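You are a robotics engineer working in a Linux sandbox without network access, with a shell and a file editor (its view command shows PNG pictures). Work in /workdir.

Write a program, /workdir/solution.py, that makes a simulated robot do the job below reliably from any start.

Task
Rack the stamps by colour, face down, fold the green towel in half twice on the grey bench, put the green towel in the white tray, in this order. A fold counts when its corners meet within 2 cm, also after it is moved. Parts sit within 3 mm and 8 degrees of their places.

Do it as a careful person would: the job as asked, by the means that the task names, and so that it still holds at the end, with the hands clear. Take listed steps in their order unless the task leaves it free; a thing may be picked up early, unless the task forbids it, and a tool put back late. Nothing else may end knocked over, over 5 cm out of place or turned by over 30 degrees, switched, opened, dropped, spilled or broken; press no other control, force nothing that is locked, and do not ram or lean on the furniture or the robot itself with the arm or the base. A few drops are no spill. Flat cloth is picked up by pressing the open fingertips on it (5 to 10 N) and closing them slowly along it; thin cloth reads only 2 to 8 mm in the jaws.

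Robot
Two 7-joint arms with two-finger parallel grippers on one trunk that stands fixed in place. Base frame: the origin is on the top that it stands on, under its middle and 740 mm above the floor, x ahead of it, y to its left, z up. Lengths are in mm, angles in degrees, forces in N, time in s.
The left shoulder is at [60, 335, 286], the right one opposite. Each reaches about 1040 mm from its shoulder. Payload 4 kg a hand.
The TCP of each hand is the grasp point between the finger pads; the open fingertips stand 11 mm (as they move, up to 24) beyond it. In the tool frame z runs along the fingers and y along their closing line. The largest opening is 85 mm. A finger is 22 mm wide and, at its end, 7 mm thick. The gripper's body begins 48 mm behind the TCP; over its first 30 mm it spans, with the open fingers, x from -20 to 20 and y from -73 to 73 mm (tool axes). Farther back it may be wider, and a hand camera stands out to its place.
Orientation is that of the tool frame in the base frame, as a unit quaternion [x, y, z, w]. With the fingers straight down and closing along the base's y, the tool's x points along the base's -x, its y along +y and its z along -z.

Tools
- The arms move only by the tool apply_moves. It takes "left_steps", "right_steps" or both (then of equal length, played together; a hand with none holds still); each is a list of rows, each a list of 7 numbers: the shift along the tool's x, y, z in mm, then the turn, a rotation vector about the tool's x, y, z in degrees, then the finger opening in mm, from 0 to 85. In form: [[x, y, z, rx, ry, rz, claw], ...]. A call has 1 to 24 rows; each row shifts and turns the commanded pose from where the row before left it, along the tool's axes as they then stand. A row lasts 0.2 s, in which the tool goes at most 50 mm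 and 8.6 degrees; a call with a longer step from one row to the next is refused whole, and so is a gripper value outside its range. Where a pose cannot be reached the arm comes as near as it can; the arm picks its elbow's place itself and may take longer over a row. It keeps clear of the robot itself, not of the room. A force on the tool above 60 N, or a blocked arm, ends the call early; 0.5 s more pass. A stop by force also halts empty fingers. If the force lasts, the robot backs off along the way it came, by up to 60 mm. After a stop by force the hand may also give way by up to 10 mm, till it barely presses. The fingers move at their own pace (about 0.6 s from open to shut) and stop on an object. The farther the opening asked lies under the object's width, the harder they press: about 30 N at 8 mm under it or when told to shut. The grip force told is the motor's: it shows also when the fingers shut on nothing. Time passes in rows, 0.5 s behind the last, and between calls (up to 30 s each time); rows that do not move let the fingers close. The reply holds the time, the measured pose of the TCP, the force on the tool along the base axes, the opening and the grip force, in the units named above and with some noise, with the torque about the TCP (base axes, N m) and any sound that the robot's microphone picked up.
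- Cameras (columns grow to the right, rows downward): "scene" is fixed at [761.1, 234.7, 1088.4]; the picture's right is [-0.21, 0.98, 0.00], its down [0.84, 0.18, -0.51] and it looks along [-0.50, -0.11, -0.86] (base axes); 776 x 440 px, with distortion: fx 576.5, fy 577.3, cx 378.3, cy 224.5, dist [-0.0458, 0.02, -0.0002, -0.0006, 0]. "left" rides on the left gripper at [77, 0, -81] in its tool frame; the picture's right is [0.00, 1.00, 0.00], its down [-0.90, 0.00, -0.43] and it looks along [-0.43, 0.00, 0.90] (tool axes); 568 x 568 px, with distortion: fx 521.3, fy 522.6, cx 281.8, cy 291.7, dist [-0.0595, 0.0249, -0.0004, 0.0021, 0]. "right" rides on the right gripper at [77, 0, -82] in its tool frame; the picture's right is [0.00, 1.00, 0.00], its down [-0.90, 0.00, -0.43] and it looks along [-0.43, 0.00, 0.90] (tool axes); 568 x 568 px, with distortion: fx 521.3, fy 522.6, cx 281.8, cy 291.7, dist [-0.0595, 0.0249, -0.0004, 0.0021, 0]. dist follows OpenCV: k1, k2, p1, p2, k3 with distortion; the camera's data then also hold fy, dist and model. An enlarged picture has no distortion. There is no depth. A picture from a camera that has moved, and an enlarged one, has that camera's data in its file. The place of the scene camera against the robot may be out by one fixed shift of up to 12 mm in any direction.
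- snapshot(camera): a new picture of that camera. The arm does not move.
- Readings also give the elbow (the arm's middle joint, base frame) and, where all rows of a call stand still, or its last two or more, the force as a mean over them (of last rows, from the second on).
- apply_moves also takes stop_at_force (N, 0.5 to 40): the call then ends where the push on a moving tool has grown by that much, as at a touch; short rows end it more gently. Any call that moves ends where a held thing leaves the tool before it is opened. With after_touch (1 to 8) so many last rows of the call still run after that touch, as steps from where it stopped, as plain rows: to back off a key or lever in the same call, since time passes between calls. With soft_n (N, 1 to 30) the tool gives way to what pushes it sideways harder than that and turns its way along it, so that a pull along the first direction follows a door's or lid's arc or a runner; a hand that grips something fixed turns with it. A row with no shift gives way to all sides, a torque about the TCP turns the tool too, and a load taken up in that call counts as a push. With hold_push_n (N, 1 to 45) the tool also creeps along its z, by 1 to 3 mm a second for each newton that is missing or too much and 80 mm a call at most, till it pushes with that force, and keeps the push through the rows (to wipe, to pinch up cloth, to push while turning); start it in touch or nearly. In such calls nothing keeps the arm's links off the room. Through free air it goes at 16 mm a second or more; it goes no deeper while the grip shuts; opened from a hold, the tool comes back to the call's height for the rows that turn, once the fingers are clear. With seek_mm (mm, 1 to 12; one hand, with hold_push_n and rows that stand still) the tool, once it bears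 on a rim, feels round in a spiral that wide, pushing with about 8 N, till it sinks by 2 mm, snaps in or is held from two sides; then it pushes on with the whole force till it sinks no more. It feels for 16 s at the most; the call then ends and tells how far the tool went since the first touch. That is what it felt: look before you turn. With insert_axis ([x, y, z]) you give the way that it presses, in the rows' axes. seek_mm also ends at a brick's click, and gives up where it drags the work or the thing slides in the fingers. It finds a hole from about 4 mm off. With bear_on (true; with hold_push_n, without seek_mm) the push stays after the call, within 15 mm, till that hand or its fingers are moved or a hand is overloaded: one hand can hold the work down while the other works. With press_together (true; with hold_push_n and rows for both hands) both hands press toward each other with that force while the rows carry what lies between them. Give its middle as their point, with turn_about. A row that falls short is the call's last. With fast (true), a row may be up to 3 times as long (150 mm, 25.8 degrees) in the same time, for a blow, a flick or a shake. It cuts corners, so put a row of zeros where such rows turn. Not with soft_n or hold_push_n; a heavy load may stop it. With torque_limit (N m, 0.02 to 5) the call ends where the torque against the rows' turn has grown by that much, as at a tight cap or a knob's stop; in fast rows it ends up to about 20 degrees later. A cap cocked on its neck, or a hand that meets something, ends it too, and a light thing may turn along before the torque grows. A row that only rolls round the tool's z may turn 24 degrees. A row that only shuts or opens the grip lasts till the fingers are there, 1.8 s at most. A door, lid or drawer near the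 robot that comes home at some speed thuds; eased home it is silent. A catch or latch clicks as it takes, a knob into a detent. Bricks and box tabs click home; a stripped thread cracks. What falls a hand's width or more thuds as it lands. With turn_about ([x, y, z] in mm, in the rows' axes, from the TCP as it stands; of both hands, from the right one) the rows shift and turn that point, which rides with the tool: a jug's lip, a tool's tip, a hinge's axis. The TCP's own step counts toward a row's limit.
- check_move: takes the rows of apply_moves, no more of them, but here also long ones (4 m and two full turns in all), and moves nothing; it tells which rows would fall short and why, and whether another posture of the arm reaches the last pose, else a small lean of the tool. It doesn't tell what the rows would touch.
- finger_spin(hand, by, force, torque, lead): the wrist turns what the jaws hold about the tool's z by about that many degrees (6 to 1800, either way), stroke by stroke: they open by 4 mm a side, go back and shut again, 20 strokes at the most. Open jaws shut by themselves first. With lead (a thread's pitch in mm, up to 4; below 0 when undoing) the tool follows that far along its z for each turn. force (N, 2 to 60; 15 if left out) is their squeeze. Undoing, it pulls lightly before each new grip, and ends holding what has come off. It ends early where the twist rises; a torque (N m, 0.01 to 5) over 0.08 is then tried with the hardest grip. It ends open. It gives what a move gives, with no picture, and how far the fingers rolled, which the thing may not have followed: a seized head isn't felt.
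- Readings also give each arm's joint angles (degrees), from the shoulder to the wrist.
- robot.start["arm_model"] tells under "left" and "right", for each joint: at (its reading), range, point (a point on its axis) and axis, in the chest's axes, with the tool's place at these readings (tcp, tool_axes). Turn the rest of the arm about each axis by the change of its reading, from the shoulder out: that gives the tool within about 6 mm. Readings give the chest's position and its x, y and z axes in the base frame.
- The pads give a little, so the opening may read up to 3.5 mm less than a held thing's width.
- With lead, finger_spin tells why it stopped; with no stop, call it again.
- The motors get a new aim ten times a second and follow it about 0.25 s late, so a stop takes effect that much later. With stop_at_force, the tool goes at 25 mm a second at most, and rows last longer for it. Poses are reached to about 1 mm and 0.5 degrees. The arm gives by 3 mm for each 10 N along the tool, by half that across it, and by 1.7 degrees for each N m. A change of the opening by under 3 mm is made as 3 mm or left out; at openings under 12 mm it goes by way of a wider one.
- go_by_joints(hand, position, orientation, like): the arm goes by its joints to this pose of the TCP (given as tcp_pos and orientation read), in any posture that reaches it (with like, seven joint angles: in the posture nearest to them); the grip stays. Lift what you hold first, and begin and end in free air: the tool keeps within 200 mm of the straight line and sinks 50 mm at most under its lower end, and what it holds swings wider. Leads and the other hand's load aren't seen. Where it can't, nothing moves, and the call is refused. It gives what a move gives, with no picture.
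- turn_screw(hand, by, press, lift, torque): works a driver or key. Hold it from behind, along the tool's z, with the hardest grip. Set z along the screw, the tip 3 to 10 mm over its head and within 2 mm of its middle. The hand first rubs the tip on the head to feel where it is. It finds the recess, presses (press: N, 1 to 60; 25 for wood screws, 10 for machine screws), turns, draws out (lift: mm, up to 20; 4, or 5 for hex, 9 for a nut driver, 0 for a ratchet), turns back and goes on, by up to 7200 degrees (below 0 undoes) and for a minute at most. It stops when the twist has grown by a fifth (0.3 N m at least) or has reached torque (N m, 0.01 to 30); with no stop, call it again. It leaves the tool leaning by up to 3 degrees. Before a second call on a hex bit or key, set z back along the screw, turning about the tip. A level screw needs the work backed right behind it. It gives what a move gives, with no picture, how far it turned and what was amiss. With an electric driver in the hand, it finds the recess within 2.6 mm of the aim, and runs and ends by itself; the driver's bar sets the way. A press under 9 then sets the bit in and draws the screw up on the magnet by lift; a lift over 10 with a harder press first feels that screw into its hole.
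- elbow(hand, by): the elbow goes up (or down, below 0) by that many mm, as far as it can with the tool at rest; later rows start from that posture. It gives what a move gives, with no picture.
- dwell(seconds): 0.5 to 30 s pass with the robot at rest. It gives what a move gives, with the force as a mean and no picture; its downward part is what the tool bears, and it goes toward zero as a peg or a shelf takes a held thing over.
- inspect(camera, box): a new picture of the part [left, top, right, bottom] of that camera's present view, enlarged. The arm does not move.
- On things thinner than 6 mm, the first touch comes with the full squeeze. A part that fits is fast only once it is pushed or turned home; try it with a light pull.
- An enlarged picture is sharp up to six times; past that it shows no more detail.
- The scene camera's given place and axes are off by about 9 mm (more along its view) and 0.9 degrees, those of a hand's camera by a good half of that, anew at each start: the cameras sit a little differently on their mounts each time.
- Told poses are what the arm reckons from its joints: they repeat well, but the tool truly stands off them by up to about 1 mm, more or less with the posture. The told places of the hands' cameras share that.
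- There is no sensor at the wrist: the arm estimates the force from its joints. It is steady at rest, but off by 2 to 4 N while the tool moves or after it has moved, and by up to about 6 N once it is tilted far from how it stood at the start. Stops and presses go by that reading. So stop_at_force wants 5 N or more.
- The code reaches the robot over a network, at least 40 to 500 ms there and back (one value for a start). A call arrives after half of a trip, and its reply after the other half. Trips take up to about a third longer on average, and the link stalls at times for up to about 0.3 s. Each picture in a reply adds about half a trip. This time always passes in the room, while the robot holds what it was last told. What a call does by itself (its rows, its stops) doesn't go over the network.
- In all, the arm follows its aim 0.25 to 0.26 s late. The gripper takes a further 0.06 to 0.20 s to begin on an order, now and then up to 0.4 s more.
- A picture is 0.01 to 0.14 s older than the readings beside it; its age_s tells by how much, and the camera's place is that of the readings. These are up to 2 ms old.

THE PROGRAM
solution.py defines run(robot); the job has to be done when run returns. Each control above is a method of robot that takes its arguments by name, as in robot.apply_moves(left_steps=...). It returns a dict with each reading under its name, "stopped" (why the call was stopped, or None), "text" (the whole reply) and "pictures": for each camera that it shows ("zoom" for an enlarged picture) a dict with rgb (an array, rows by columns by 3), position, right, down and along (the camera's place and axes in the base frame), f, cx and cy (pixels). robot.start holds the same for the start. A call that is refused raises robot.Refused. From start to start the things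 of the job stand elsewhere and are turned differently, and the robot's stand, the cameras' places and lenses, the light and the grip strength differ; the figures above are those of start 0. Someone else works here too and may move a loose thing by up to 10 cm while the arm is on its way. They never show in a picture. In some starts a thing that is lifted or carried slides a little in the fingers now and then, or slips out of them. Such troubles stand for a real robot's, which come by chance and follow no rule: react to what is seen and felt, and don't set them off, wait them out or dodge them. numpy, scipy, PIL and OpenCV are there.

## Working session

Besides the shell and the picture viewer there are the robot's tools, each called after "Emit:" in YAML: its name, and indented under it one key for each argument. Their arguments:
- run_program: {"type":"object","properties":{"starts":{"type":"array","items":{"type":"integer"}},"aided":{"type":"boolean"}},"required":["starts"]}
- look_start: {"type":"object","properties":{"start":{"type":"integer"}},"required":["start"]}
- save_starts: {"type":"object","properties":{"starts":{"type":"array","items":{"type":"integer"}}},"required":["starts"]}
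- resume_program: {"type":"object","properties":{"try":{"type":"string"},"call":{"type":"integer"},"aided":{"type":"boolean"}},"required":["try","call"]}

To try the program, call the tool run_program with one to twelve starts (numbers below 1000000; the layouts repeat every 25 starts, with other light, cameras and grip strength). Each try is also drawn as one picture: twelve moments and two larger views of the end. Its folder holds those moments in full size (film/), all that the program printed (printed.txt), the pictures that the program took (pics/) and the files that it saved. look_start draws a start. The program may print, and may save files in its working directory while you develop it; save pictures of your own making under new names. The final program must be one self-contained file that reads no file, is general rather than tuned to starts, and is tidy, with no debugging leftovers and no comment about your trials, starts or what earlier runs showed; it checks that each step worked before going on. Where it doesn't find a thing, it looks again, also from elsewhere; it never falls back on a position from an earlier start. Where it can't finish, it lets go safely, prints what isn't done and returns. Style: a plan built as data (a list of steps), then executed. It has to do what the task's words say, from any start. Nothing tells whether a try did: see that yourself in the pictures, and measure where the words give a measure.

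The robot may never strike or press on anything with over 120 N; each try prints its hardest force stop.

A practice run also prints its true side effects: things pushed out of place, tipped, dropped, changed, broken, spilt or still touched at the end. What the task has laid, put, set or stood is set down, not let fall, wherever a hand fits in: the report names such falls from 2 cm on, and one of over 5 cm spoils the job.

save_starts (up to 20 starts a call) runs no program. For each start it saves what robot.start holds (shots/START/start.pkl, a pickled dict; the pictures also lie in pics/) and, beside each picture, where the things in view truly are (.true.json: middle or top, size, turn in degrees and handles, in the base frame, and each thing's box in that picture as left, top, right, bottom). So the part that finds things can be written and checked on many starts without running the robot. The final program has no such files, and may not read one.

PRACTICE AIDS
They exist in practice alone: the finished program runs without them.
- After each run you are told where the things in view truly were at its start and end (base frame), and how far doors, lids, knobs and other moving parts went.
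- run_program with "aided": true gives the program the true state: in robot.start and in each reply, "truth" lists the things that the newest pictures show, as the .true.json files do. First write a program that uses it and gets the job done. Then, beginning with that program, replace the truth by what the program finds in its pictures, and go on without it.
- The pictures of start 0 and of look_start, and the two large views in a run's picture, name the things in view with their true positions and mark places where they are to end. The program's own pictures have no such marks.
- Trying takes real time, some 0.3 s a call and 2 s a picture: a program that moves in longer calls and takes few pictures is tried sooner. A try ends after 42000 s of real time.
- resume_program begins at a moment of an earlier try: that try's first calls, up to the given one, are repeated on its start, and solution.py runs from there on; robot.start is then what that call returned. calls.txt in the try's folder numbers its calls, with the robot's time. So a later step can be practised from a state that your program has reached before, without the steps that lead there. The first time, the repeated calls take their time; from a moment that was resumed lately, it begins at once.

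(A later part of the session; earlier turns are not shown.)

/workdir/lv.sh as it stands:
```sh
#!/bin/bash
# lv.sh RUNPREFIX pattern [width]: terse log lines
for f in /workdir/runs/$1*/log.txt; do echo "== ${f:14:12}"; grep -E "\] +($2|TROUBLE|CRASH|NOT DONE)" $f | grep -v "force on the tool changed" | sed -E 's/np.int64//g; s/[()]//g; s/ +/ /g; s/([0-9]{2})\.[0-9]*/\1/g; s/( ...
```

Emit:
run_program:
  starts: [312,313,314,315,316,317,318,319,320,321,322,323]
  aided: true

```text
start 312: the program ran to its end; ended at 1014 s after 579 calls; force stops 0; side effects: none; picture: runs/067_start312/film.png
truly, at the start (base frame, mm): red clay stamp middle [382.0, -82.0, 25.0], turned -93.0 degrees; orange clay stamp middle [306.0, -110.0, 25.0], turned -127.0 degrees; yellow clay stamp middle [387.0, -182.0, 25.0], turned -127.0 degrees; green clay stamp middle [255.0, -56.0, 25.0], turned 97.0 degrees; blue clay stamp middle [270.0, -207.0, 25.0], turned 76.0 degrees; purple clay stamp middle [234.0, -294.0, 25.0], turned -47.0 degrees; pink clay stamp middle [343.0, -248.0, 25.0], turned 112.0 degrees; white clay stamp middle [327.0, -166.0, 25.0], turned -27.0 degrees; black clay stamp middle [231.0, -127.0, 25.0], turned -55.0 degrees; green towel middle [197.0, 190.0, 22.0], its own corners [[298.0, 252.0, 1.0], [200.0, 219.0, 1.0], [59.0, 237.0, 1.0], [157.0, 43.0, 1.0]], 28% lying open; grey bench top [100.0, 150.0, 0.0], turned 90.0 degrees; towel tray top [250.0, 510.0, 4.0], turned 90.0 degrees
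truly, at the end (base frame, mm): red clay stamp middle [96.0, -214.0, 33.0], turned -138.0 degrees; orange clay stamp middle [96.0, -171.0, 33.0], turned -112.0 degrees; yellow clay stamp middle [96.0, -125.0, 33.0], turned -127.0 degrees; green clay stamp middle [140.0, -214.0, 33.0], turned -158.0 degrees; blue clay stamp middle [139.0, -170.0, 33.0], turned 76.0 degrees; purple clay stamp middle [140.0, -126.0, 33.0], turned -46.0 degrees; pink clay stamp middle [184.0, -213.0, 33.0], turned 97.0 degrees; white clay stamp middle [184.0, -170.0, 33.0], turned -27.0 degrees; black clay stamp middle [184.0, -126.0, 33.0], turned -55.0 degrees; green towel middle [256.0, 511.0, 8.0], its own corners [[190.0, 608.0, 12.0], [193.0, 606.0, 8.0], [186.0, 604.0, 10.0], [184.0, 606.0, 12.0]], 26% lying open; grey bench top [100.0, 150.0, 0.0], turned 90.0 degrees; towel tray top [250.0, 510.0, 4.0], turned 90.0 degrees
take the opposite corner: the towel's tip is no longer where it was
lay half of the towel down: the towel's side was not smooth when it was taken

start 313: the program ran to its end; ended at 1595 s after 931 calls; force stops 0; side effects: none; picture: runs/067_start313/film.png
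truly, at the start (base frame, mm): red clay stamp middle [337.0, -38.0, 25.0], turned -29.0 degrees; orange clay stamp middle [75.0, -256.0, 25.0], turned -54.0 degrees; yellow clay stamp middle [268.0, -307.0, 25.0], turned 21.0 degrees; green clay stamp middle [229.0, -112.0, 25.0], turned -45.0 degrees; blue clay stamp middle [226.0, -226.0, 25.0], turned 64.0 degrees; purple clay stamp middle [323.0, -157.0, 25.0], turned 66.0 degrees; pink clay stamp middle [367.0, -250.0, 25.0], turned 57.0 degrees; white clay stamp middle [240.0, -163.0, 25.0], turned 125.0 degrees; black clay stamp middle [240.0, 18.0, 25.0], turned -5.0 degrees; green towel middle [179.0, 123.0, 20.0], its own corners [[291.0, 185.0, 1.0], [193.0, 156.0, 1.0], [12.0, 123.0, 1.0], [120.0, 16.0, 1.0]], 27% lying open; grey bench top [100.0, 150.0, 0.0], turned 90.0 degrees; towel tray top [250.0, 510.0, 4.0], turned 90.0 degrees
truly, at the end (base frame, mm): red clay stamp middle [96.0, -214.0, 33.0], turned 46.0 degrees; orange clay stamp middle [95.0, -170.0, 33.0], turned -130.0 degrees; yellow clay stamp middle [95.0, -126.0, 33.0], turned 36.0 degrees; green clay stamp middle [140.0, -214.0, 33.0], turned 59.0 degrees; blue clay stamp middle [140.0, -169.0, 33.0], turned 86.0 degrees; purple clay stamp middle [141.0, -126.0, 33.0], turned 51.0 degrees; pink clay stamp middle [184.0, -213.0, 33.0], turned 56.0 degrees; white clay stamp middle [184.0, -169.0, 33.0], turned 125.0 degrees; black clay stamp middle [184.0, -126.0, 33.0], turned -7.0 degrees; green towel middle [256.0, 514.0, 8.0], its own corners [[182.0, 606.0, 7.0], [184.0, 606.0, 16.0], [214.0, 620.0, 18.0], [195.0, 607.0, 5.0]], 28% lying open; grey bench top [100.0, 150.0, 0.0], turned 90.0 degrees; towel tray top [250.0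, 510.0, 4.0], turned 90.0 degrees
check the rack: not in the rack: orange stamp
while letting go: the fingers met something beside the stamp
rack the stamps by colour, face down: the orange stamp does not go into its hole
take the opposite corner: the towel does not hang open
lay half of the towel down: the towel's side was not smooth when it was taken

start 314: the program ran to its end; ended at 1573 s after 902 calls; force stops 0; side effects: none; picture: runs/067_start314/film.png
truly, at the start (base frame, mm): red clay stamp middle [355.0, -64.0, 25.0], turned -43.0 degrees; orange clay stamp middle [178.0, -294.0, 25.0], turned -168.0 degrees; yellow clay stamp middle [302.0, -68.0, 25.0], turned 75.0 degrees; green clay stamp middle [218.0, -116.0, 25.0], turned 174.0 degrees; blue clay stamp middle [204.0, -60.0, 25.0], turned 80.0 degrees; purple clay stamp middle [341.0, -181.0, 25.0], turned 127.0 degrees; pink clay stamp middle [356.0, -287.0, 25.0], turned -174.0 degrees; white clay stamp middle [231.0, -243.0, 25.0], turned -6.0 degrees; black clay stamp middle [355.0, 6.0, 25.0], turned 54.0 degrees; green towel middle [200.0, 170.0, 17.0], its own corners [[277.0, 265.0, 1.0], [185.0, 202.0, 1.0], [48.0, 164.0, 1.0], [248.0, 22.0, 1.0]], 31% lying open; grey bench top [100.0, 150.0, 0.0], turned 90.0 degrees; towel tray top [250.0, 510.0, 4.0], turned 90.0 degrees
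truly, at the end (base frame, mm): red clay stamp middle [95.0, -214.0, 33.0], turned -88.0 degrees; orange clay stamp middle [96.0, -171.0, 33.0], turned -168.0 degrees; yellow clay stamp middle [95.0, -126.0, 33.0], turned 60.0 degrees; green clay stamp middle [141.0, -214.0, 33.0], turned 174.0 degrees; blue clay stamp middle [140.0, -170.0, 33.0], turned 81.0 degrees; purple clay stamp middle [140.0, -126.0, 33.0], turned 127.0 degrees; pink clay stamp middle [184.0, -214.0, 33.0], turned -175.0 degrees; white clay stamp middle [185.0, -170.0, 33.0], turned -7.0 degrees; black clay stamp middle [184.0, -126.0, 33.0], turned 54.0 degrees; green towel middle [259.0, 514.0, 8.0], its own corners [[213.0, 618.0, 9.0], [193.0, 605.0, 5.0], [186.0, 604.0, 5.0], [189.0, 611.0, 6.0]], 27% lying open; grey bench top [100.0, 150.0, 0.0], turned 90.0 degrees; towel tray top [250.0, 510.0, 4.0], turned 90.0 degrees
spread the towel: the towel does not lie flat
spread the towel: the towel does not lie flat
spread the towel: the towel does not lie flat
spread the towel: the towel does not lie flat
spread the towel: the towel does not lie flat
spread the towel: the towel does not lie flat

start 315: the program ran to its end; ended at 1368 s after 835 calls; force stops 0; side effects: none; picture: runs/067_start315/film.png
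truly, at the start (base frame, mm): red clay stamp middle [283.0, -9.0, 25.0], turned -23.0 degrees; orange clay stamp middle [226.0, -230.0, 25.0], turned 119.0 degrees; yellow clay stamp middle [268.0, -311.0, 25.0], turned 6.0 degrees; green clay stamp middle [243.0, -69.0, 25.0], turned 113.0 degrees; blue clay stamp middle [218.0, -139.0, 25.0], turned -168.0 degrees; purple clay stamp middle [359.0, -152.0, 25.0], turned 55.0 degrees; pink clay stamp middle [409.0, -131.0, 25.0], turned 70.0 degrees; white clay stamp middle [407.0, -176.0, 25.0], turned -153.0 degrees; black clay stamp middle [325.0, -48.0, 25.0], turned 3.0 degrees; green towel middle [161.0, 199.0, 23.0], its own corners [[286.0, 245.0, 6.0], [169.0, 243.0, 1.0], [57.0, 271.0, 5.0], [109.0, 70.0, 1.0]], 26% lying open; towel tray top [250.0, 510.0, 4.0], turned 90.0 degrees; white tray middle [250.0, 510.0, 15.0], turned 90.0 degrees
truly, at the end (base frame, mm): red clay stamp middle [96.0, -214.0, 33.0], turned -68.0 degrees; orange clay stamp middle [96.0, -170.0, 33.0], turned 141.0 degrees; yellow clay stamp middle [96.0, -125.0, 33.0], turned -10.0 degrees; green clay stamp middle [139.0, -214.0, 33.0], turned -142.0 degrees; blue clay stamp middle [140.0, -169.0, 33.0], turned -167.0 degrees; purple clay stamp middle [139.0, -127.0, 33.0], turned -35.0 degrees; pink clay stamp middle [185.0, -214.0, 33.0], turned 26.0 degrees; white clay stamp middle [184.0, -169.0, 33.0], turned -153.0 degrees; black clay stamp middle [184.0, -126.0, 33.0], turned 18.0 degrees; green towel middle [258.0, 514.0, 8.0], its own corners [[205.0, 616.0, 15.0], [193.0, 609.0, 5.0], [188.0, 608.0, 6.0], [187.0, 610.0, 7.0]], 27% lying open; grey bench top [100.0, 150.0, 0.0], turned 90.0 degrees; towel tray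 top [250.0, 510.0, 4.0], turned 90.0 degrees
rack the stamps by colour, face down: the pink stamp does not go into its hole
rack the stamps by colour, face down: the pink stamp does not go into its hole
rack the stamps by colour, face down: the pink stamp does not go into its hole

start 316: the program ran to its end; ended at 1084 s after 650 calls; force stops 0; side effects: none; picture: runs/067_start316/film.png
truly, at the start (base frame, mm): red clay stamp middle [316.0, -28.0, 25.0], turned -74.0 degrees; orange clay stamp middle [303.0, -355.0, 25.0], turned -172.0 degrees; yellow clay stamp middle [405.0, -93.0, 25.0], turned 117.0 degrees; green clay stamp middle [223.0, -42.0, 25.0], turned -82.0 degrees; blue clay stamp middle [276.0, -136.0, 25.0], turned -15.0 degrees; purple clay stamp middle [378.0, -177.0, 25.0], turned 110.0 degrees; pink clay stamp middle [344.0, -308.0, 25.0], turned -135.0 degrees; white clay stamp middle [191.0, -300.0, 25.0], turned 89.0 degrees; black clay stamp middle [317.0, -101.0, 25.0], turned -80.0 degrees; green towel middle [175.0, 174.0, 21.0], its own corners [[259.0, 277.0, 1.0], [177.0, 217.0, 1.0], [30.0, 185.0, 12.0], [186.0, 86.0, 1.0]], 25% lying open; towel tray top [250.0, 510.0, 4.0], turned 90.0 degrees; white tray middle [250.0, 510.0, 15.0], turned 90.0 degrees
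truly, at the end (base frame, mm): red clay stamp middle [96.0, -215.0, 33.0], turned 0.0 degrees; orange clay stamp middle [96.0, -170.0, 33.0], turned -172.0 degrees; yellow clay stamp middle [96.0, -125.0, 33.0], turned 117.0 degrees; green clay stamp middle [140.0, -214.0, 33.0], turned 38.0 degrees; blue clay stamp middle [141.0, -169.0, 33.0], turned 0.0 degrees; purple clay stamp middle [140.0, -126.0, 33.0], turned 110.0 degrees; pink clay stamp middle [184.0, -214.0, 33.0], turned 150.0 degrees; white clay stamp middle [184.0, -169.0, 33.0], turned 89.0 degrees; black clay stamp middle [185.0, -126.0, 33.0], turned -96.0 degrees; green towel middle [263.0, 511.0, 8.0], its own corners [[210.0, 603.0, 17.0], [188.0, 605.0, 5.0], [186.0, 607.0, 7.0], [185.0, 594.0, 9.0]], 27% lying open; grey bench top [100.0, 150.0, 0.0], turned 90.0 degrees; towel tray top [250.0, 510.0, 4.0], turned 90.0 degrees
put the towel in the tray: the fingers missed the towel's edge, or rolled it up
put the towel in the tray: the fingers missed the towel's edge, or rolled it up
put the towel in the tray: the fingers missed the towel's edge, or rolled it up

start 317: the program ran to its end; ended at 3203 s after 1582 calls; force stops 0; side effects: clay towel is still touched; picture: runs/067_start317/film.png
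truly, at the start (base frame, mm): red clay stamp middle [338.0, -52.0, 25.0], turned 16.0 degrees; orange clay stamp middle [176.0, -295.0, 25.0], turned -108.0 degrees; yellow clay stamp middle [336.0, -246.0, 25.0], turned 160.0 degrees; green clay stamp middle [222.0, 15.0, 25.0], turned 88.0 degrees; blue clay stamp middle [381.0, -101.0, 25.0], turned 72.0 degrees; purple clay stamp middle [220.0, -213.0, 25.0], turned 91.0 degrees; pink clay stamp middle [402.0, -274.0, 25.0], turned 95.0 degrees; white clay stamp middle [310.0, -374.0, 25.0], turned -58.0 degrees; black clay stamp middle [282.0, -140.0, 25.0], turned 61.0 degrees; green towel middle [209.0, 184.0, 18.0], its own corners [[318.0, 251.0, 1.0], [208.0, 225.0, 1.0], [61.0, 228.0, 9.0], [128.0, 68.0, 1.0]], 28% lying open; grey bench top [100.0, 150.0, 0.0], turned 90.0 degrees; towel tray top [250.0, 510.0, 4.0], turned 90.0 degrees
truly, at the end (base frame, mm): red clay stamp middle [96.0, -214.0, 33.0], turned -29.0 degrees; green clay stamp middle [140.0, -213.0, 33.0], turned 103.0 degrees; pink clay stamp middle [184.0, -214.0, 33.0], turned 4.0 degrees; white clay stamp middle [183.0, -170.0, 33.0], turned -163.0 degrees; green towel middle [291.0, -172.0, 13.0], its own corners [[285.0, -19.0, 42.0], [293.0, -230.0, 1.0], [289.0, -286.0, 1.0], [284.0, -42.0, 1.0]], 30% lying open; grey bench top [100.0, 150.0, 0.0], turned 90.0 degrees; towel tray top [250.0, 510.0, 4.0], turned 90.0 degrees
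take the towel by a short side: the towel's short side does not lie free
lay half of the towel down: a corner of the towel is rolled up
lay half of the towel down: the towel's side was not smooth when it was taken
lay half of the towel down: a corner of the towel is rolled up
find the towel's flat side: the towel does not come smooth
lay half of the towel down: a corner of the towel is rolled up
lay half of the towel down: the towel's side was not smooth when it was taken
find the towel's flat side: the towel does not lie flat
lay half of the towel down: a corner of the towel is rolled up
lay half of the towel down: the towel's side was not smooth when it was taken
lay half of the towel down: a corner of the towel is rolled up
find the towel's flat side: the towel does not come smooth
spread the towel: the towel does not lie flat
lay half of the towel down: the towel's side was not smooth when it was taken
lay half of the towel down: a corner of the towel is rolled up
lay half of the towel down: a corner of the towel is rolled up
find the towel's flat side: the towel does not come smooth
lay half of the towel down: the towel's side was not smooth when it was taken
lay half of the towel down: a corner of the towel is rolled up
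lay half of the towel down: the towel's side was not smooth when it was taken
lay half of the towel down: a corner of the towel is rolled up
find the towel's flat side: the towel does not come smooth
take the opposite corner: the towel does not hang open

start 318: the program ran to its end; ended at 1003 s after 602 calls; force stops 0; side effects: none; picture: runs/067_start318/film.png
truly, at the start (base frame, mm): red clay stamp middle [265.0, -38.0, 25.0], turned -86.0 degrees; orange clay stamp middle [240.0, -220.0, 25.0], turned 74.0 degrees; yellow clay stamp middle [371.0, -77.0, 25.0], turned -107.0 degrees; green clay stamp middle [179.0, -42.0, 25.0], turned -139.0 degrees; blue clay stamp middle [220.0, -168.0, 25.0], turned -106.0 degrees; purple clay stamp middle [335.0, -133.0, 25.0], turned 101.0 degrees; pink clay stamp middle [292.0, -298.0, 25.0], turned 121.0 degrees; white clay stamp middle [196.0, -345.0, 25.0], turned -14.0 degrees; black clay stamp middle [274.0, -137.0, 25.0], turned -11.0 degrees; green towel middle [160.0, 161.0, 19.0], its own corners [[250.0, 249.0, 1.0], [161.0, 201.0, 1.0], [11.0, 178.0, 1.0], [166.0, 1.0, 1.0]], 30% lying open; grey bench top [100.0, 150.0, 0.0], turned 90.0 degrees; towel tray top [250.0, 510.0, 4.0], turned 90.0 degrees
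truly, at the end (base frame, mm): red clay stamp middle [96.0, -214.0, 33.0], turned -130.0 degrees; orange clay stamp middle [96.0, -171.0, 33.0], turned 89.0 degrees; yellow clay stamp middle [96.0, -125.0, 33.0], turned -107.0 degrees; green clay stamp middle [140.0, -213.0, 33.0], turned -20.0 degrees; blue clay stamp middle [140.0, -169.0, 33.0], turned -105.0 degrees; purple clay stamp middle [140.0, -126.0, 33.0], turned 100.0 degrees; pink clay stamp middle [184.0, -215.0, 33.0], turned 77.0 degrees; white clay stamp middle [183.0, -169.0, 33.0], turned -74.0 degrees; black clay stamp middle [183.0, -126.0, 33.0], turned -11.0 degrees; green towel middle [257.0, 511.0, 7.0], its own corners [[196.0, 611.0, 11.0], [189.0, 603.0, 5.0], [187.0, 603.0, 7.0], [184.0, 605.0, 9.0]], 27% lying open; grey bench top [100.0, 150.0, 0.0], turned 90.0 degrees; towel tray top [250.0, 510.0, 4.0], turned 90.0 degrees
spread the towel: the towel does not lie flat

start 319: the program ran to its end; ended at 1168 s after 696 calls; force stops 0; side effects: none; picture: runs/067_start319/film.png
truly, at the start (base frame, mm): red clay stamp middle [283.0, 29.0, 25.0], turned 32.0 degrees; orange clay stamp middle [161.0, -307.0, 25.0], turned 65.0 degrees; yellow clay stamp middle [325.0, -60.0, 25.0], turned 92.0 degrees; green clay stamp middle [265.0, -22.0, 25.0], turned 91.0 degrees; blue clay stamp middle [228.0, -160.0, 25.0], turned -40.0 degrees; purple clay stamp middle [391.0, -76.0, 25.0], turned 120.0 degrees; pink clay stamp middle [401.0, -144.0, 25.0], turned 8.0 degrees; white clay stamp middle [377.0, -251.0, 25.0], turned -52.0 degrees; black clay stamp middle [380.0, -30.0, 25.0], turned 19.0 degrees; green towel middle [198.0, 180.0, 18.0],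 its own corners [[293.0, 256.0, 1.0], [191.0, 213.0, 1.0], [45.0, 202.0, 7.0], [142.0, 63.0, 1.0]], 24% lying open; grey bench top [100.0, 150.0, 0.0], turned 90.0 degrees; towel tray top [250.0, 510.0, 4.0], turned 90.0 degrees; white tray middle [250.0, 510.0, 15.0], turned 90.0 degrees
truly, at the end (base frame, mm): red clay stamp middle [96.0, -214.0, 33.0], turned -28.0 degrees; orange clay stamp middle [95.0, -170.0, 33.0], turned 65.0 degrees; yellow clay stamp middle [96.0, -126.0, 33.0], turned 76.0 degrees; green clay stamp middle [140.0, -214.0, 33.0], turned -149.0 degrees; blue clay stamp middle [140.0, -170.0, 33.0], turned -40.0 degrees; purple clay stamp middle [140.0, -125.0, 33.0], turned 30.0 degrees; pink clay stamp middle [184.0, -214.0, 33.0], turned 8.0 degrees; white clay stamp middle [184.0, -169.0, 33.0], turned -37.0 degrees; black clay stamp middle [184.0, -125.0, 33.0], turned -71.0 degrees; green towel middle [253.0, 512.0, 8.0], its own corners [[189.0, 609.0, 10.0], [193.0, 607.0, 5.0], [186.0, 609.0, 6.0], [183.0, 606.0, 7.0]], 27% lying open; grey bench top [100.0, 150.0, 0.0], turned 90.0 degrees; towel tray top [250.0, 510.0, 4.0], turned 90.0 degrees
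spread the towel: the towel does not lie flat
find the towel's flat side: the towel does not lie flat

start 320: the program ran to its end; ended at 1141 s after 587 calls; force stops 0; side effects: none; picture: runs/067_start320/film.png
truly, at the start (base frame, mm): red clay stamp middle [404.0, -58.0, 25.0], turned 62.0 degrees; orange clay stamp middle [213.0, -247.0, 25.0], turned -27.0 degrees; yellow clay stamp middle [397.0, -170.0, 25.0], turned -81.0 degrees; green clay stamp middle [222.0, -106.0, 25.0], turned 131.0 degrees; blue clay stamp middle [225.0, -151.0, 25.0], turned -137.0 degrees; purple clay stamp middle [298.0, -206.0, 25.0], turned -80.0 degrees; pink clay stamp middle [375.0, -364.0, 25.0], turned 106.0 degrees; white clay stamp middle [385.0, -254.0, 25.0], turned 150.0 degrees; black clay stamp middle [352.0, -133.0, 25.0], turned 149.0 degrees; green towel middle [187.0, 153.0, 19.0], its own corners [[283.0, 218.0, 1.0], [162.0, 209.0, 1.0], [57.0, 199.0, 1.0], [165.0, -4.0, 1.0]], 30% lying open; grey bench top [100.0, 150.0, 0.0], turned 90.0 degrees; towel tray top [250.0, 510.0, 4.0], turned 90.0 degrees
truly, at the end (base frame, mm): red clay stamp middle [97.0, -214.0, 33.0], turned 17.0 degrees; orange clay stamp middle [95.0, -171.0, 33.0], turned -12.0 degrees; yellow clay stamp middle [96.0, -126.0, 33.0], turned -81.0 degrees; green clay stamp middle [140.0, -214.0, 33.0], turned -125.0 degrees; blue clay stamp middle [139.0, -171.0, 33.0], turned -137.0 degrees; purple clay stamp middle [140.0, -126.0, 33.0], turned -95.0 degrees; pink clay stamp middle [184.0, -214.0, 33.0], turned -14.0 degrees; white clay stamp middle [184.0, -170.0, 33.0], turned 90.0 degrees; black clay stamp middle [184.0, -126.0, 33.0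], turned 165.0 degrees; green towel middle [256.0, 513.0, 8.0], its own corners [[187.0, 608.0, 9.0], [191.0, 610.0, 9.0], [197.0, 610.0, 5.0], [192.0, 606.0, 13.0]], 26% lying open; grey bench top [100.0, 150.0, 0.0], turned 90.0 degrees; towel tray top [250.0, 510.0, 4.0], turned 90.0 degrees
spread the towel: the towel does not lie flat

start 321: the program ran to its end; ended at 1712 s after 939 calls; force stops 0; side effects: none; picture: runs/067_start321/film.png
truly, at the start (base frame, mm): red clay stamp middle [410.0, -84.0, 25.0], turned -36.0 degrees; orange clay stamp middle [145.0, -282.0, 25.0], turned -45.0 degrees; yellow clay stamp middle [307.0, -147.0, 25.0], turned 100.0 degrees; green clay stamp middle [289.0, 38.0, 25.0], turned 37.0 degrees; blue clay stamp middle [261.0, -91.0, 25.0], turned -178.0 degrees; purple clay stamp middle [381.0, -168.0, 25.0], turned 79.0 degrees; pink clay stamp middle [321.0, -191.0, 25.0], turned -23.0 degrees; white clay stamp middle [263.0, -373.0, 25.0], turned 63.0 degrees; black clay stamp middle [218.0, 12.0, 25.0], turned 117.0 degrees; green towel middle [202.0, 169.0, 18.0], its own corners [[318.0, 224.0, 1.0], [219.0, 210.0, 1.0], [53.0, 237.0, 1.0], [157.0, 105.0, 31.0]], 23% lying open; towel tray top [250.0, 510.0, 4.0], turned 90.0 degrees; white tray middle [250.0, 510.0, 15.0], turned 90.0 degrees
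truly, at the end (base frame, mm): red clay stamp middle [96.0, -213.0, 33.0], turned -81.0 degrees; orange clay stamp middle [96.0, -169.0, 33.0], turned -74.0 degrees; yellow clay stamp middle [96.0, -125.0, 33.0], turned 85.0 degrees; green clay stamp middle [140.0, -214.0, 33.0], turned 38.0 degrees; blue clay stamp middle [139.0, -170.0, 33.0], turned -163.0 degrees; purple clay stamp middle [141.0, -126.0, 33.0], turned 79.0 degrees; pink clay stamp middle [184.0, -214.0, 33.0], turned -23.0 degrees; white clay stamp middle [183.0, -170.0, 33.0], turned -57.0 degrees; black clay stamp middle [184.0, -125.0, 33.0], turned 116.0 degrees; green towel middle [259.0, 513.0, 8.0], its own corners [[186.0, 607.0, 6.0], [189.0, 604.0, 5.0], [196.0, 608.0, 5.0], [196.0, 610.0, 8.0]], 27% lying open; grey bench top [100.0, 150.0, 0.0], turned 90.0 degrees; towel tray top [250.0, 510.0, 4.0], turned 90.0 degrees
put the towel in the tray: the fingers missed the towel's edge, or rolled it up
put the towel in the tray: the fingers missed the towel's edge, or rolled it up
put the towel in the tray: the fingers missed the towel's edge, or rolled it up
check the second fold: the towel's corners do not meet

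start 322: the program ran to its end; ended at 797 s after 497 calls; force stops 0; side effects: none; picture: runs/067_start322/film.png
truly, at the start (base frame, mm): red clay stamp middle [392.0, -22.0, 25.0], turned -122.0 degrees; orange clay stamp middle [311.0, -103.0, 25.0], turned 100.0 degrees; yellow clay stamp middle [399.0, -126.0, 25.0], turned -128.0 degrees; green clay stamp middle [267.0, -31.0, 25.0], turned -154.0 degrees; blue clay stamp middle [230.0, -119.0, 25.0], turned 37.0 degrees; purple clay stamp middle [333.0, -192.0, 25.0], turned 126.0 degrees; pink clay stamp middle [383.0, -203.0, 25.0], turned -155.0 degrees; white clay stamp middle [386.0, -246.0, 25.0], turned -172.0 degrees; black clay stamp middle [366.0, 53.0, 25.0], turned 178.0 degrees; green towel middle [169.0, 193.0, 20.0], its own corners [[220.0, 310.0, 2.0], [157.0, 240.0, 1.0], [21.0, 177.0, 1.0], [184.0, 107.0, 1.0]], 25% lying open; grey bench top [100.0, 150.0, 0.0], turned 90.0 degrees; towel tray top [250.0, 510.0, 4.0], turned 90.0 degrees; white tray middle [250.0, 510.0, 15.0], turned 90.0 degrees
truly, at the end (base frame, mm): pink clay stamp middle [184.0, -214.0, 33.0], turned -140.0 degrees; white clay stamp middle [185.0, -170.0, 33.0], turned 179.0 degrees; black clay stamp middle [184.0, -126.0, 33.0], turned 177.0 degrees; green towel middle [258.0, 512.0, 8.0], its own corners [[194.0, 606.0, 15.0], [195.0, 607.0, 5.0], [189.0, 606.0, 7.0], [185.0, 603.0, 12.0]], 27% lying open; grey bench top [100.0, 150.0, 0.0], turned 90.0 degrees; towel tray top [250.0, 510.0, 4.0], turned 90.0 degrees

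start 323: the program ran to its end; ended at 1716 s after 846 calls; force stops 0; side effects: none; picture: runs/067_start323/film.png
truly, at the start (base frame, mm): red clay stamp middle [351.0, -158.0, 25.0], turned -69.0 degrees; orange clay stamp middle [220.0, -210.0, 25.0], turned 61.0 degrees; yellow clay stamp middle [417.0, -212.0, 25.0], turned -64.0 degrees; green clay stamp middle [269.0, -57.0, 25.0], turned 89.0 degrees; blue clay stamp middle [220.0, -122.0, 25.0], turned -149.0 degrees; purple clay stamp middle [190.0, -291.0, 25.0], turned -124.0 degrees; pink clay stamp middle [391.0, -310.0, 25.0], turned 10.0 degrees; white clay stamp middle [228.0, -375.0, 25.0], turned -78.0 degrees; black clay stamp middle [371.0, -51.0, 25.0], turned -7.0 degrees; green towel middle [124.0, 187.0, 24.0], its own corners [[227.0, 241.0, 1.0], [111.0, 231.0, 2.0], [23.0, 242.0, 10.0], [91.0, 47.0, 1.0]], 26% lying open; towel tray top [250.0, 510.0, 4.0], turned 90.0 degrees
truly, at the end (base frame, mm): red clay stamp middle [96.0, -214.0, 33.0], turned -99.0 degrees; orange clay stamp middle [96.0, -170.0, 33.0], turned 61.0 degrees; yellow clay stamp middle [96.0, -126.0, 33.0], turned -64.0 degrees; green clay stamp middle [140.0, -214.0, 33.0], turned -166.0 degrees; blue clay stamp middle [140.0, -171.0, 33.0], turned -134.0 degrees; purple clay stamp middle [140.0, -126.0, 33.0], turned -139.0 degrees; pink clay stamp middle [184.0, -215.0, 33.0], turned -95.0 degrees; white clay stamp middle [184.0, -171.0, 33.0], turned 178.0 degrees; black clay stamp middle [184.0, -126.0, 33.0], turned -9.0 degrees; green towel middle [254.0, 513.0, 9.0], its own corners [[186.0, 607.0, 27.0], [189.0, 573.0, 13.0], [187.0, 606.0, 5.0], [199.0, 609.0,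 25.0]], 26% lying open; grey bench top [100.0, 150.0, 0.0], turned 90.0 degrees; towel tray top [250.0, 510.0, 4.0], turned 90.0 degrees
spread the towel: the towel does not lie flat
lay half of the towel down: a corner of the towel is rolled up
check the first fold: the towel's corners do not meet
lay half of the towel down: a corner of the towel is rolled up
```

```bash
cd /workdir && cat > late.sh <<'EOF'
#!/bin/bash
# late.sh RUN: the last fold and the tray, tersely
/workdir/lv.sh $1 'ends|fold T|laid|face|slid|sharp|line' 190 | grep -v "take the towel by\|spread the\|take the opp" | awk '/^==/{printf "%s", buf; buf=""; print; next} /ends \{\[3[0-9][0-9],2/{buf=""} {buf=buf $0 "\n"} END{printf "%s", buf}' | sed -E 's/\[\[[-0-9., ]*\],([0-9.]+),\[[-0-9., ]*\],([0-9.]+)\]/\1 \2/' | awk '/ (sharp|face) /{printf "%s %s %s; ", $2, $3, $4; next} / line /{printf "line %s; ", $3; next} {print}' | cut -c1-170
EOF
chmod +x late.sh; ./late.sh '067_start31[3-6]'; ./late.sh '067_start32[13]'; grep -h "put the towel in the tray:\|\] face" runs/067_start321/log.txt | cut -c1-120
```

```text
== 067_start313
811 ends {[356,200],[349,-88]} 288 T[[275,214,113],[274,-70,115],[348,-89,1],[355,199,1]]
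line [2.3,0.3]; sharp 103 ; sharp 93 ; 817 laid T[[358,203,13],[355,-86,3],[354,-90,1],[357,201,1]]
834 fold T[[150,134,2],[445,132,2],[448,131,1],[153,133,1]]
845 slid {[465,127],[462,-69]} T[[167,132,3],[462,126,1],[465,126,-1],[170,131,1]]
face 3.2 2.4; 858 ends {[171,133],[170,-62]} 196 T[[170,133,2],[265,124,118],[266,125,117],[171,131,1]]
line [3.5,6.5]; sharp 97 ; sharp 106 ; 870 fold T[[170,133,3],[173,132,11],[177,134,11],[171,131,1]]
880 slid {[467,127],[462,-66]} T[[319,131,3],[322,130,10],[329,133,9],[321,129,1]]
887 slid {[475,126],[475,-68]} T[[326,126,3],[329,126,10],[336,129,9],[328,124,1]]
face 8.3 7.1; 929 fold T[[182,606,7],[184,606,16],[214,620,18],[195,607,5]]
== 067_start314
782 ends {[367,216],[363,-78]} 294 T[[364,-76,1],[367,216,1],[274,213,110],[276,-75,113]]
line [0.0,2.4]; sharp 89 ; sharp 98 ; 788 laid T[[364,-76,1],[367,216,1],[368,215,3],[368,-76,5]]
805 fold T[[449,116,1],[153,134,1],[153,131,3],[449,121,4]]
816 slid {[466,127],[465,-68]} T[[465,123,-2],[168,125,1],[168,123,3],[465,127,2]]
face 2.8 2.5; 827 ends {[172,125],[167,-65]} 191 T[[267,122,117],[172,126,1],[171,123,2],[266,125,116]]
line [2.7,2.2]; sharp 100 ; sharp 98 ; 839 fold T[[179,128,9],[172,126,1],[170,122,2],[178,131,2]]
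850 slid {[467,127],[465,-63]} T[[331,131,8],[319,127,1],[318,123,2],[325,131,2]]
857 slid {[476,127],[475,-65]} T[[338,129,8],[327,125,1],[325,121,2],[332,129,2]]
face 8.7 6.5; 899 fold T[[213,618,9],[193,605,5],[186,604,5],[189,611,6]]
== 067_start315
713 ends {[350,222],[353,-71]} 293 T[[354,-71,1],[351,223,1],[274,220,112],[275,-77,109]]
line [1.0,1.3]; sharp 91 ; sharp 87 ; 719 laid T[[354,-71,1],[351,223,1],[351,226,2],[356,-71,2]]
740 fold T[[448,117,1],[153,142,1],[149,138,2],[447,121,2]]
750 slid {[463,125],[462,-68]} T[[465,123,1],[169,128,1],[165,123,2],[464,127,2]]
face 2.5 2.5; 761 ends {[170,126],[169,-66]} 193 T[[265,122,118],[172,128,1],[170,125,2],[264,125,117]]
line [2.8,3.3]; sharp 98 ; sharp 97 ; 773 fold T[[174,126,13],[173,129,1],[171,126,2],[170,129,6]]
783 slid {[465,125],[466,-64]} T[[326,128,10],[321,128,1],[319,125,2],[320,128,4]]
790 slid {[476,124],[474,-66]} T[[335,128,10],[330,128,1],[328,125,2],[329,128,4]]
face 7.3 6.7; 832 fold T[[205,616,15],[193,609,5],[188,608,6],[187,610,7]]
== 067_start316
417 ends {[354,213],[353,-77]} 290 T[[354,-75,1],[355,215,1],[275,220,110],[276,-75,113]]
line [2.1,0.5]; sharp 100 ; sharp 88 ; 423 laid T[[354,-75,1],[355,216,1],[356,218,3],[357,-77,8]]
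440 fold T[[444,127,1],[150,136,1],[147,135,2],[444,130,6]]
451 slid {[463,126],[463,-66]} T[[463,126,1],[169,126,1],[166,124,2],[463,129,5]]
face 2.6 2.3; 459 ends {[176,129],[172,-63]} 193 T[[266,124,115],[175,129,1],[176,130,2],[265,125,119]]
line [1.6,4.3]; sharp 97 ; sharp 100 ; 471 fold T[[176,130,12],[169,127,1],[170,128,2],[165,129,4]]
481 slid {[465,126],[462,-65]} T[[328,128,11],[320,127,1],[320,127,3],[316,128,4]]
488 slid {[474,127],[474,-66]} T[[338,125,11],[329,124,1],[330,124,3],[326,126,4]]
face 13 7.9; 504 TROUBLE put the towel in the tray the fingers missed the towel's edge,or rolled it up
519 fold T[[341,125,10],[329,120,1],[329,121,3],[326,122,4]]
529 slid {[476,127],[475,-70]} T[[346,126,10],[333,122,1],[333,122,3],[330,124,4]]
face 6.9 14; 544 TROUBLE put the towel in the tray the fingers missed the towel's edge,or rolled it up
555 fold T[[350,127,10],[330,122,1],[329,121,3],[326,121,4]]
568 slid {[478,128],[474,-68]} T[[350,127,10],[330,122,1],[329,121,3],[326,121,4]]
face 4.3 14; 582 TROUBLE put the towel in the tray the fingers missed the towel's edge,or rolled it up
593 fold T[[353,126,9],[331,123,1],[330,122,3],[328,119,4]]
606 slid {[478,129],[474,-67]} T[[351,125,10],[329,121,1],[328,120,3],[326,117,4]]
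face 5.3 6.9; 647 fold T[[210,603,17],[188,605,5],[186,607,7],[185,594,9]]
== 067_start321
821 ends {[342,221],[343,-74]} 295 T[[276,-77,109],[275,219,112],[341,220,4],[343,-72,5]]
line [0.3,0.2]; sharp 85 ; sharp 81 ; 826 laid T[[345,-73,7],[344,224,6],[342,219,3],[343,-72,5]]
843 fold T[[447,119,7],[150,140,6],[155,143,2],[447,116,4]]
855 slid {[466,123],[462,-68]} T[[466,125,6],[169,131,6],[173,133,2],[467,121,3]]
face 3.2 2.4; 863 ends {[178,130],[172,-62]} 193 T[[265,121,119],[177,131,5],[178,132,2],[266,119,119]]
line [1.4,3.8]; sharp 92 ; sharp 99 ; 876 fold T[[139,129,4],[143,127,2],[145,129,1],[147,135,5]]
887 slid {[465,124],[467,-61]} T[[314,124,4],[318,122,2],[319,123,1],[323,129,5]]
894 slid {[476,126],[477,-63]} T[[325,126,4],[329,124,2],[331,124,1],[335,131,5]]
face 6.8 7.2; 938 fold T[[186,607,6],[189,604,5],[196,608,5],[196,610,8]]
== 067_start323
728 ends {[341,237],[355,-58]} 296 T[[275,-77,110],[276,209,91],[341,237,1],[354,-58,2]]
line [0.3,1.9]; sharp 88 ; sharp 97 ; 733 laid T[[356,-58,7],[322,227,15],[355,236,1],[353,-59,2]]
750 fold T[[447,123,6],[159,118,15],[154,152,1],[449,116,1]]
761 slid {[463,127],[461,-68]} T[[461,129,5],[176,94,15],[167,128,1],[464,123,0]]
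face 2.7 2.7; 772 ends {[168,127],[166,-68]} 196 T[[267,128,112],[180,92,15],[170,126,1],[267,121,114]]
line [1.1,0.5]; sharp 89 ; sharp 94 ; 784 fold T[[142,124,20],[147,89,8],[136,116,1],[145,120,23]]
794 slid {[466,128],[467,-65]} T[[327,129,23],[324,93,9],[318,123,1],[330,124,25]]
801 slid {[474,128],[475,-65]} T[[335,129,23],[332,93,9],[326,123,1],[338,124,25]]
face 8.0 8.0; 843 fold T[[186,607,27],[189,573,13],[187,606,5],[199,609,25]]
[435 732.2s 1988] face [(([0.5, 0.9, 0.9]), 2.0), (([-1.8, -0.3,  0.9]), 1.6)]
[481 822.0s 2226] face [(([0. , 2.7, 2.3]), 2.4), (([-4.1,  0.1,  5. ]), 2.4)]
[533 912.6s 2485] face [(([-0.2,  0.8,  1.2]), 15.2), (([-4.1, -0.2,  8.3]), 6.8)]
[573 988.8s 2591] face [(([-0.4,  2.5,  0.6]), 14.8), (([-3. , -0.4,  3.5]), 15.2)]
[613 1066.5s 2693] face [(([-0.2,  2.8,  1.5]), 14.8), (([-2.5, -0.4,  0.3]), 13.6)]
[812 1470.7s 4201] face [(([-1.2,  1.6,  1.2]), 1.6), (([-2.2,  0.1,  0.5]), 1.6)]
[858 1560.0s 4389] face [(([-1.6,  1.9,  7. ]), 3.2), (([-3.5, -0.2, -0.1]), 2.4)]
[908 1650.7s 4605] face [(([-1.2,  0.4,  3.7]), 6.8), (([-4.3, -0.1,  6.1]), 7.2)]
```

```bash
cd /workdir && ls && wc -l src/*.py
```

```text
__pycache__
_state.py
cache
cyc.py
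dbg.py
drag.py
drag2.py
e1.py
e2.py
e3.py
e4.py
e5.py
e6.py
e7.py
ed.py
exp.py
exp2.py
explib.py
explib2.py
final.py
first.py
hems.py
k1.py
k2.py
keep.py
kin.py
kites.py
late.sh
layers.py
lc.sh
lg.sh
load.py
lv.sh
mk.sh
mont.py
once.py
pics
pics.py
pics2.py
pinches.py
raw.py
resume.py
runs
shots
show.sh
sl.sh
slips.py
solution.py
spr.py
src
src_good1
src_good2
src_good3
src_good4
src_good5
src_good6
src_good7
src_good8
src_old1
src_old2
src_old3
src_old4
start0
t1.py
t_a.py
t_aim.py
t_bl.py
t_chi.py
t_die.py
t_die2.py
t_dump.py
t_err.py
t_fl.py
t_heaps.py
t_hh.py
t_hh2.py
t_ins.py
t_ov.py
t_rel.py
t_slid.py
t_sq.py
t_st.py
t_tips.py
t_top.py
t_top2.py
t_top3.py
t_tr.py
t_tr2.py
tails.py
tri.py
up4.py
view
x1.py
x2.py
zooms.py
   60 src/00_head.py
  302 src/05_motion.py
   96 src/10_vision.py
  160 src/20_stampvision.py
  356 src/30_stamps.py
  134 src/40_towelvision.py
  612 src/50_towel.py
   58 src/90_plan.py
 1778 total
```

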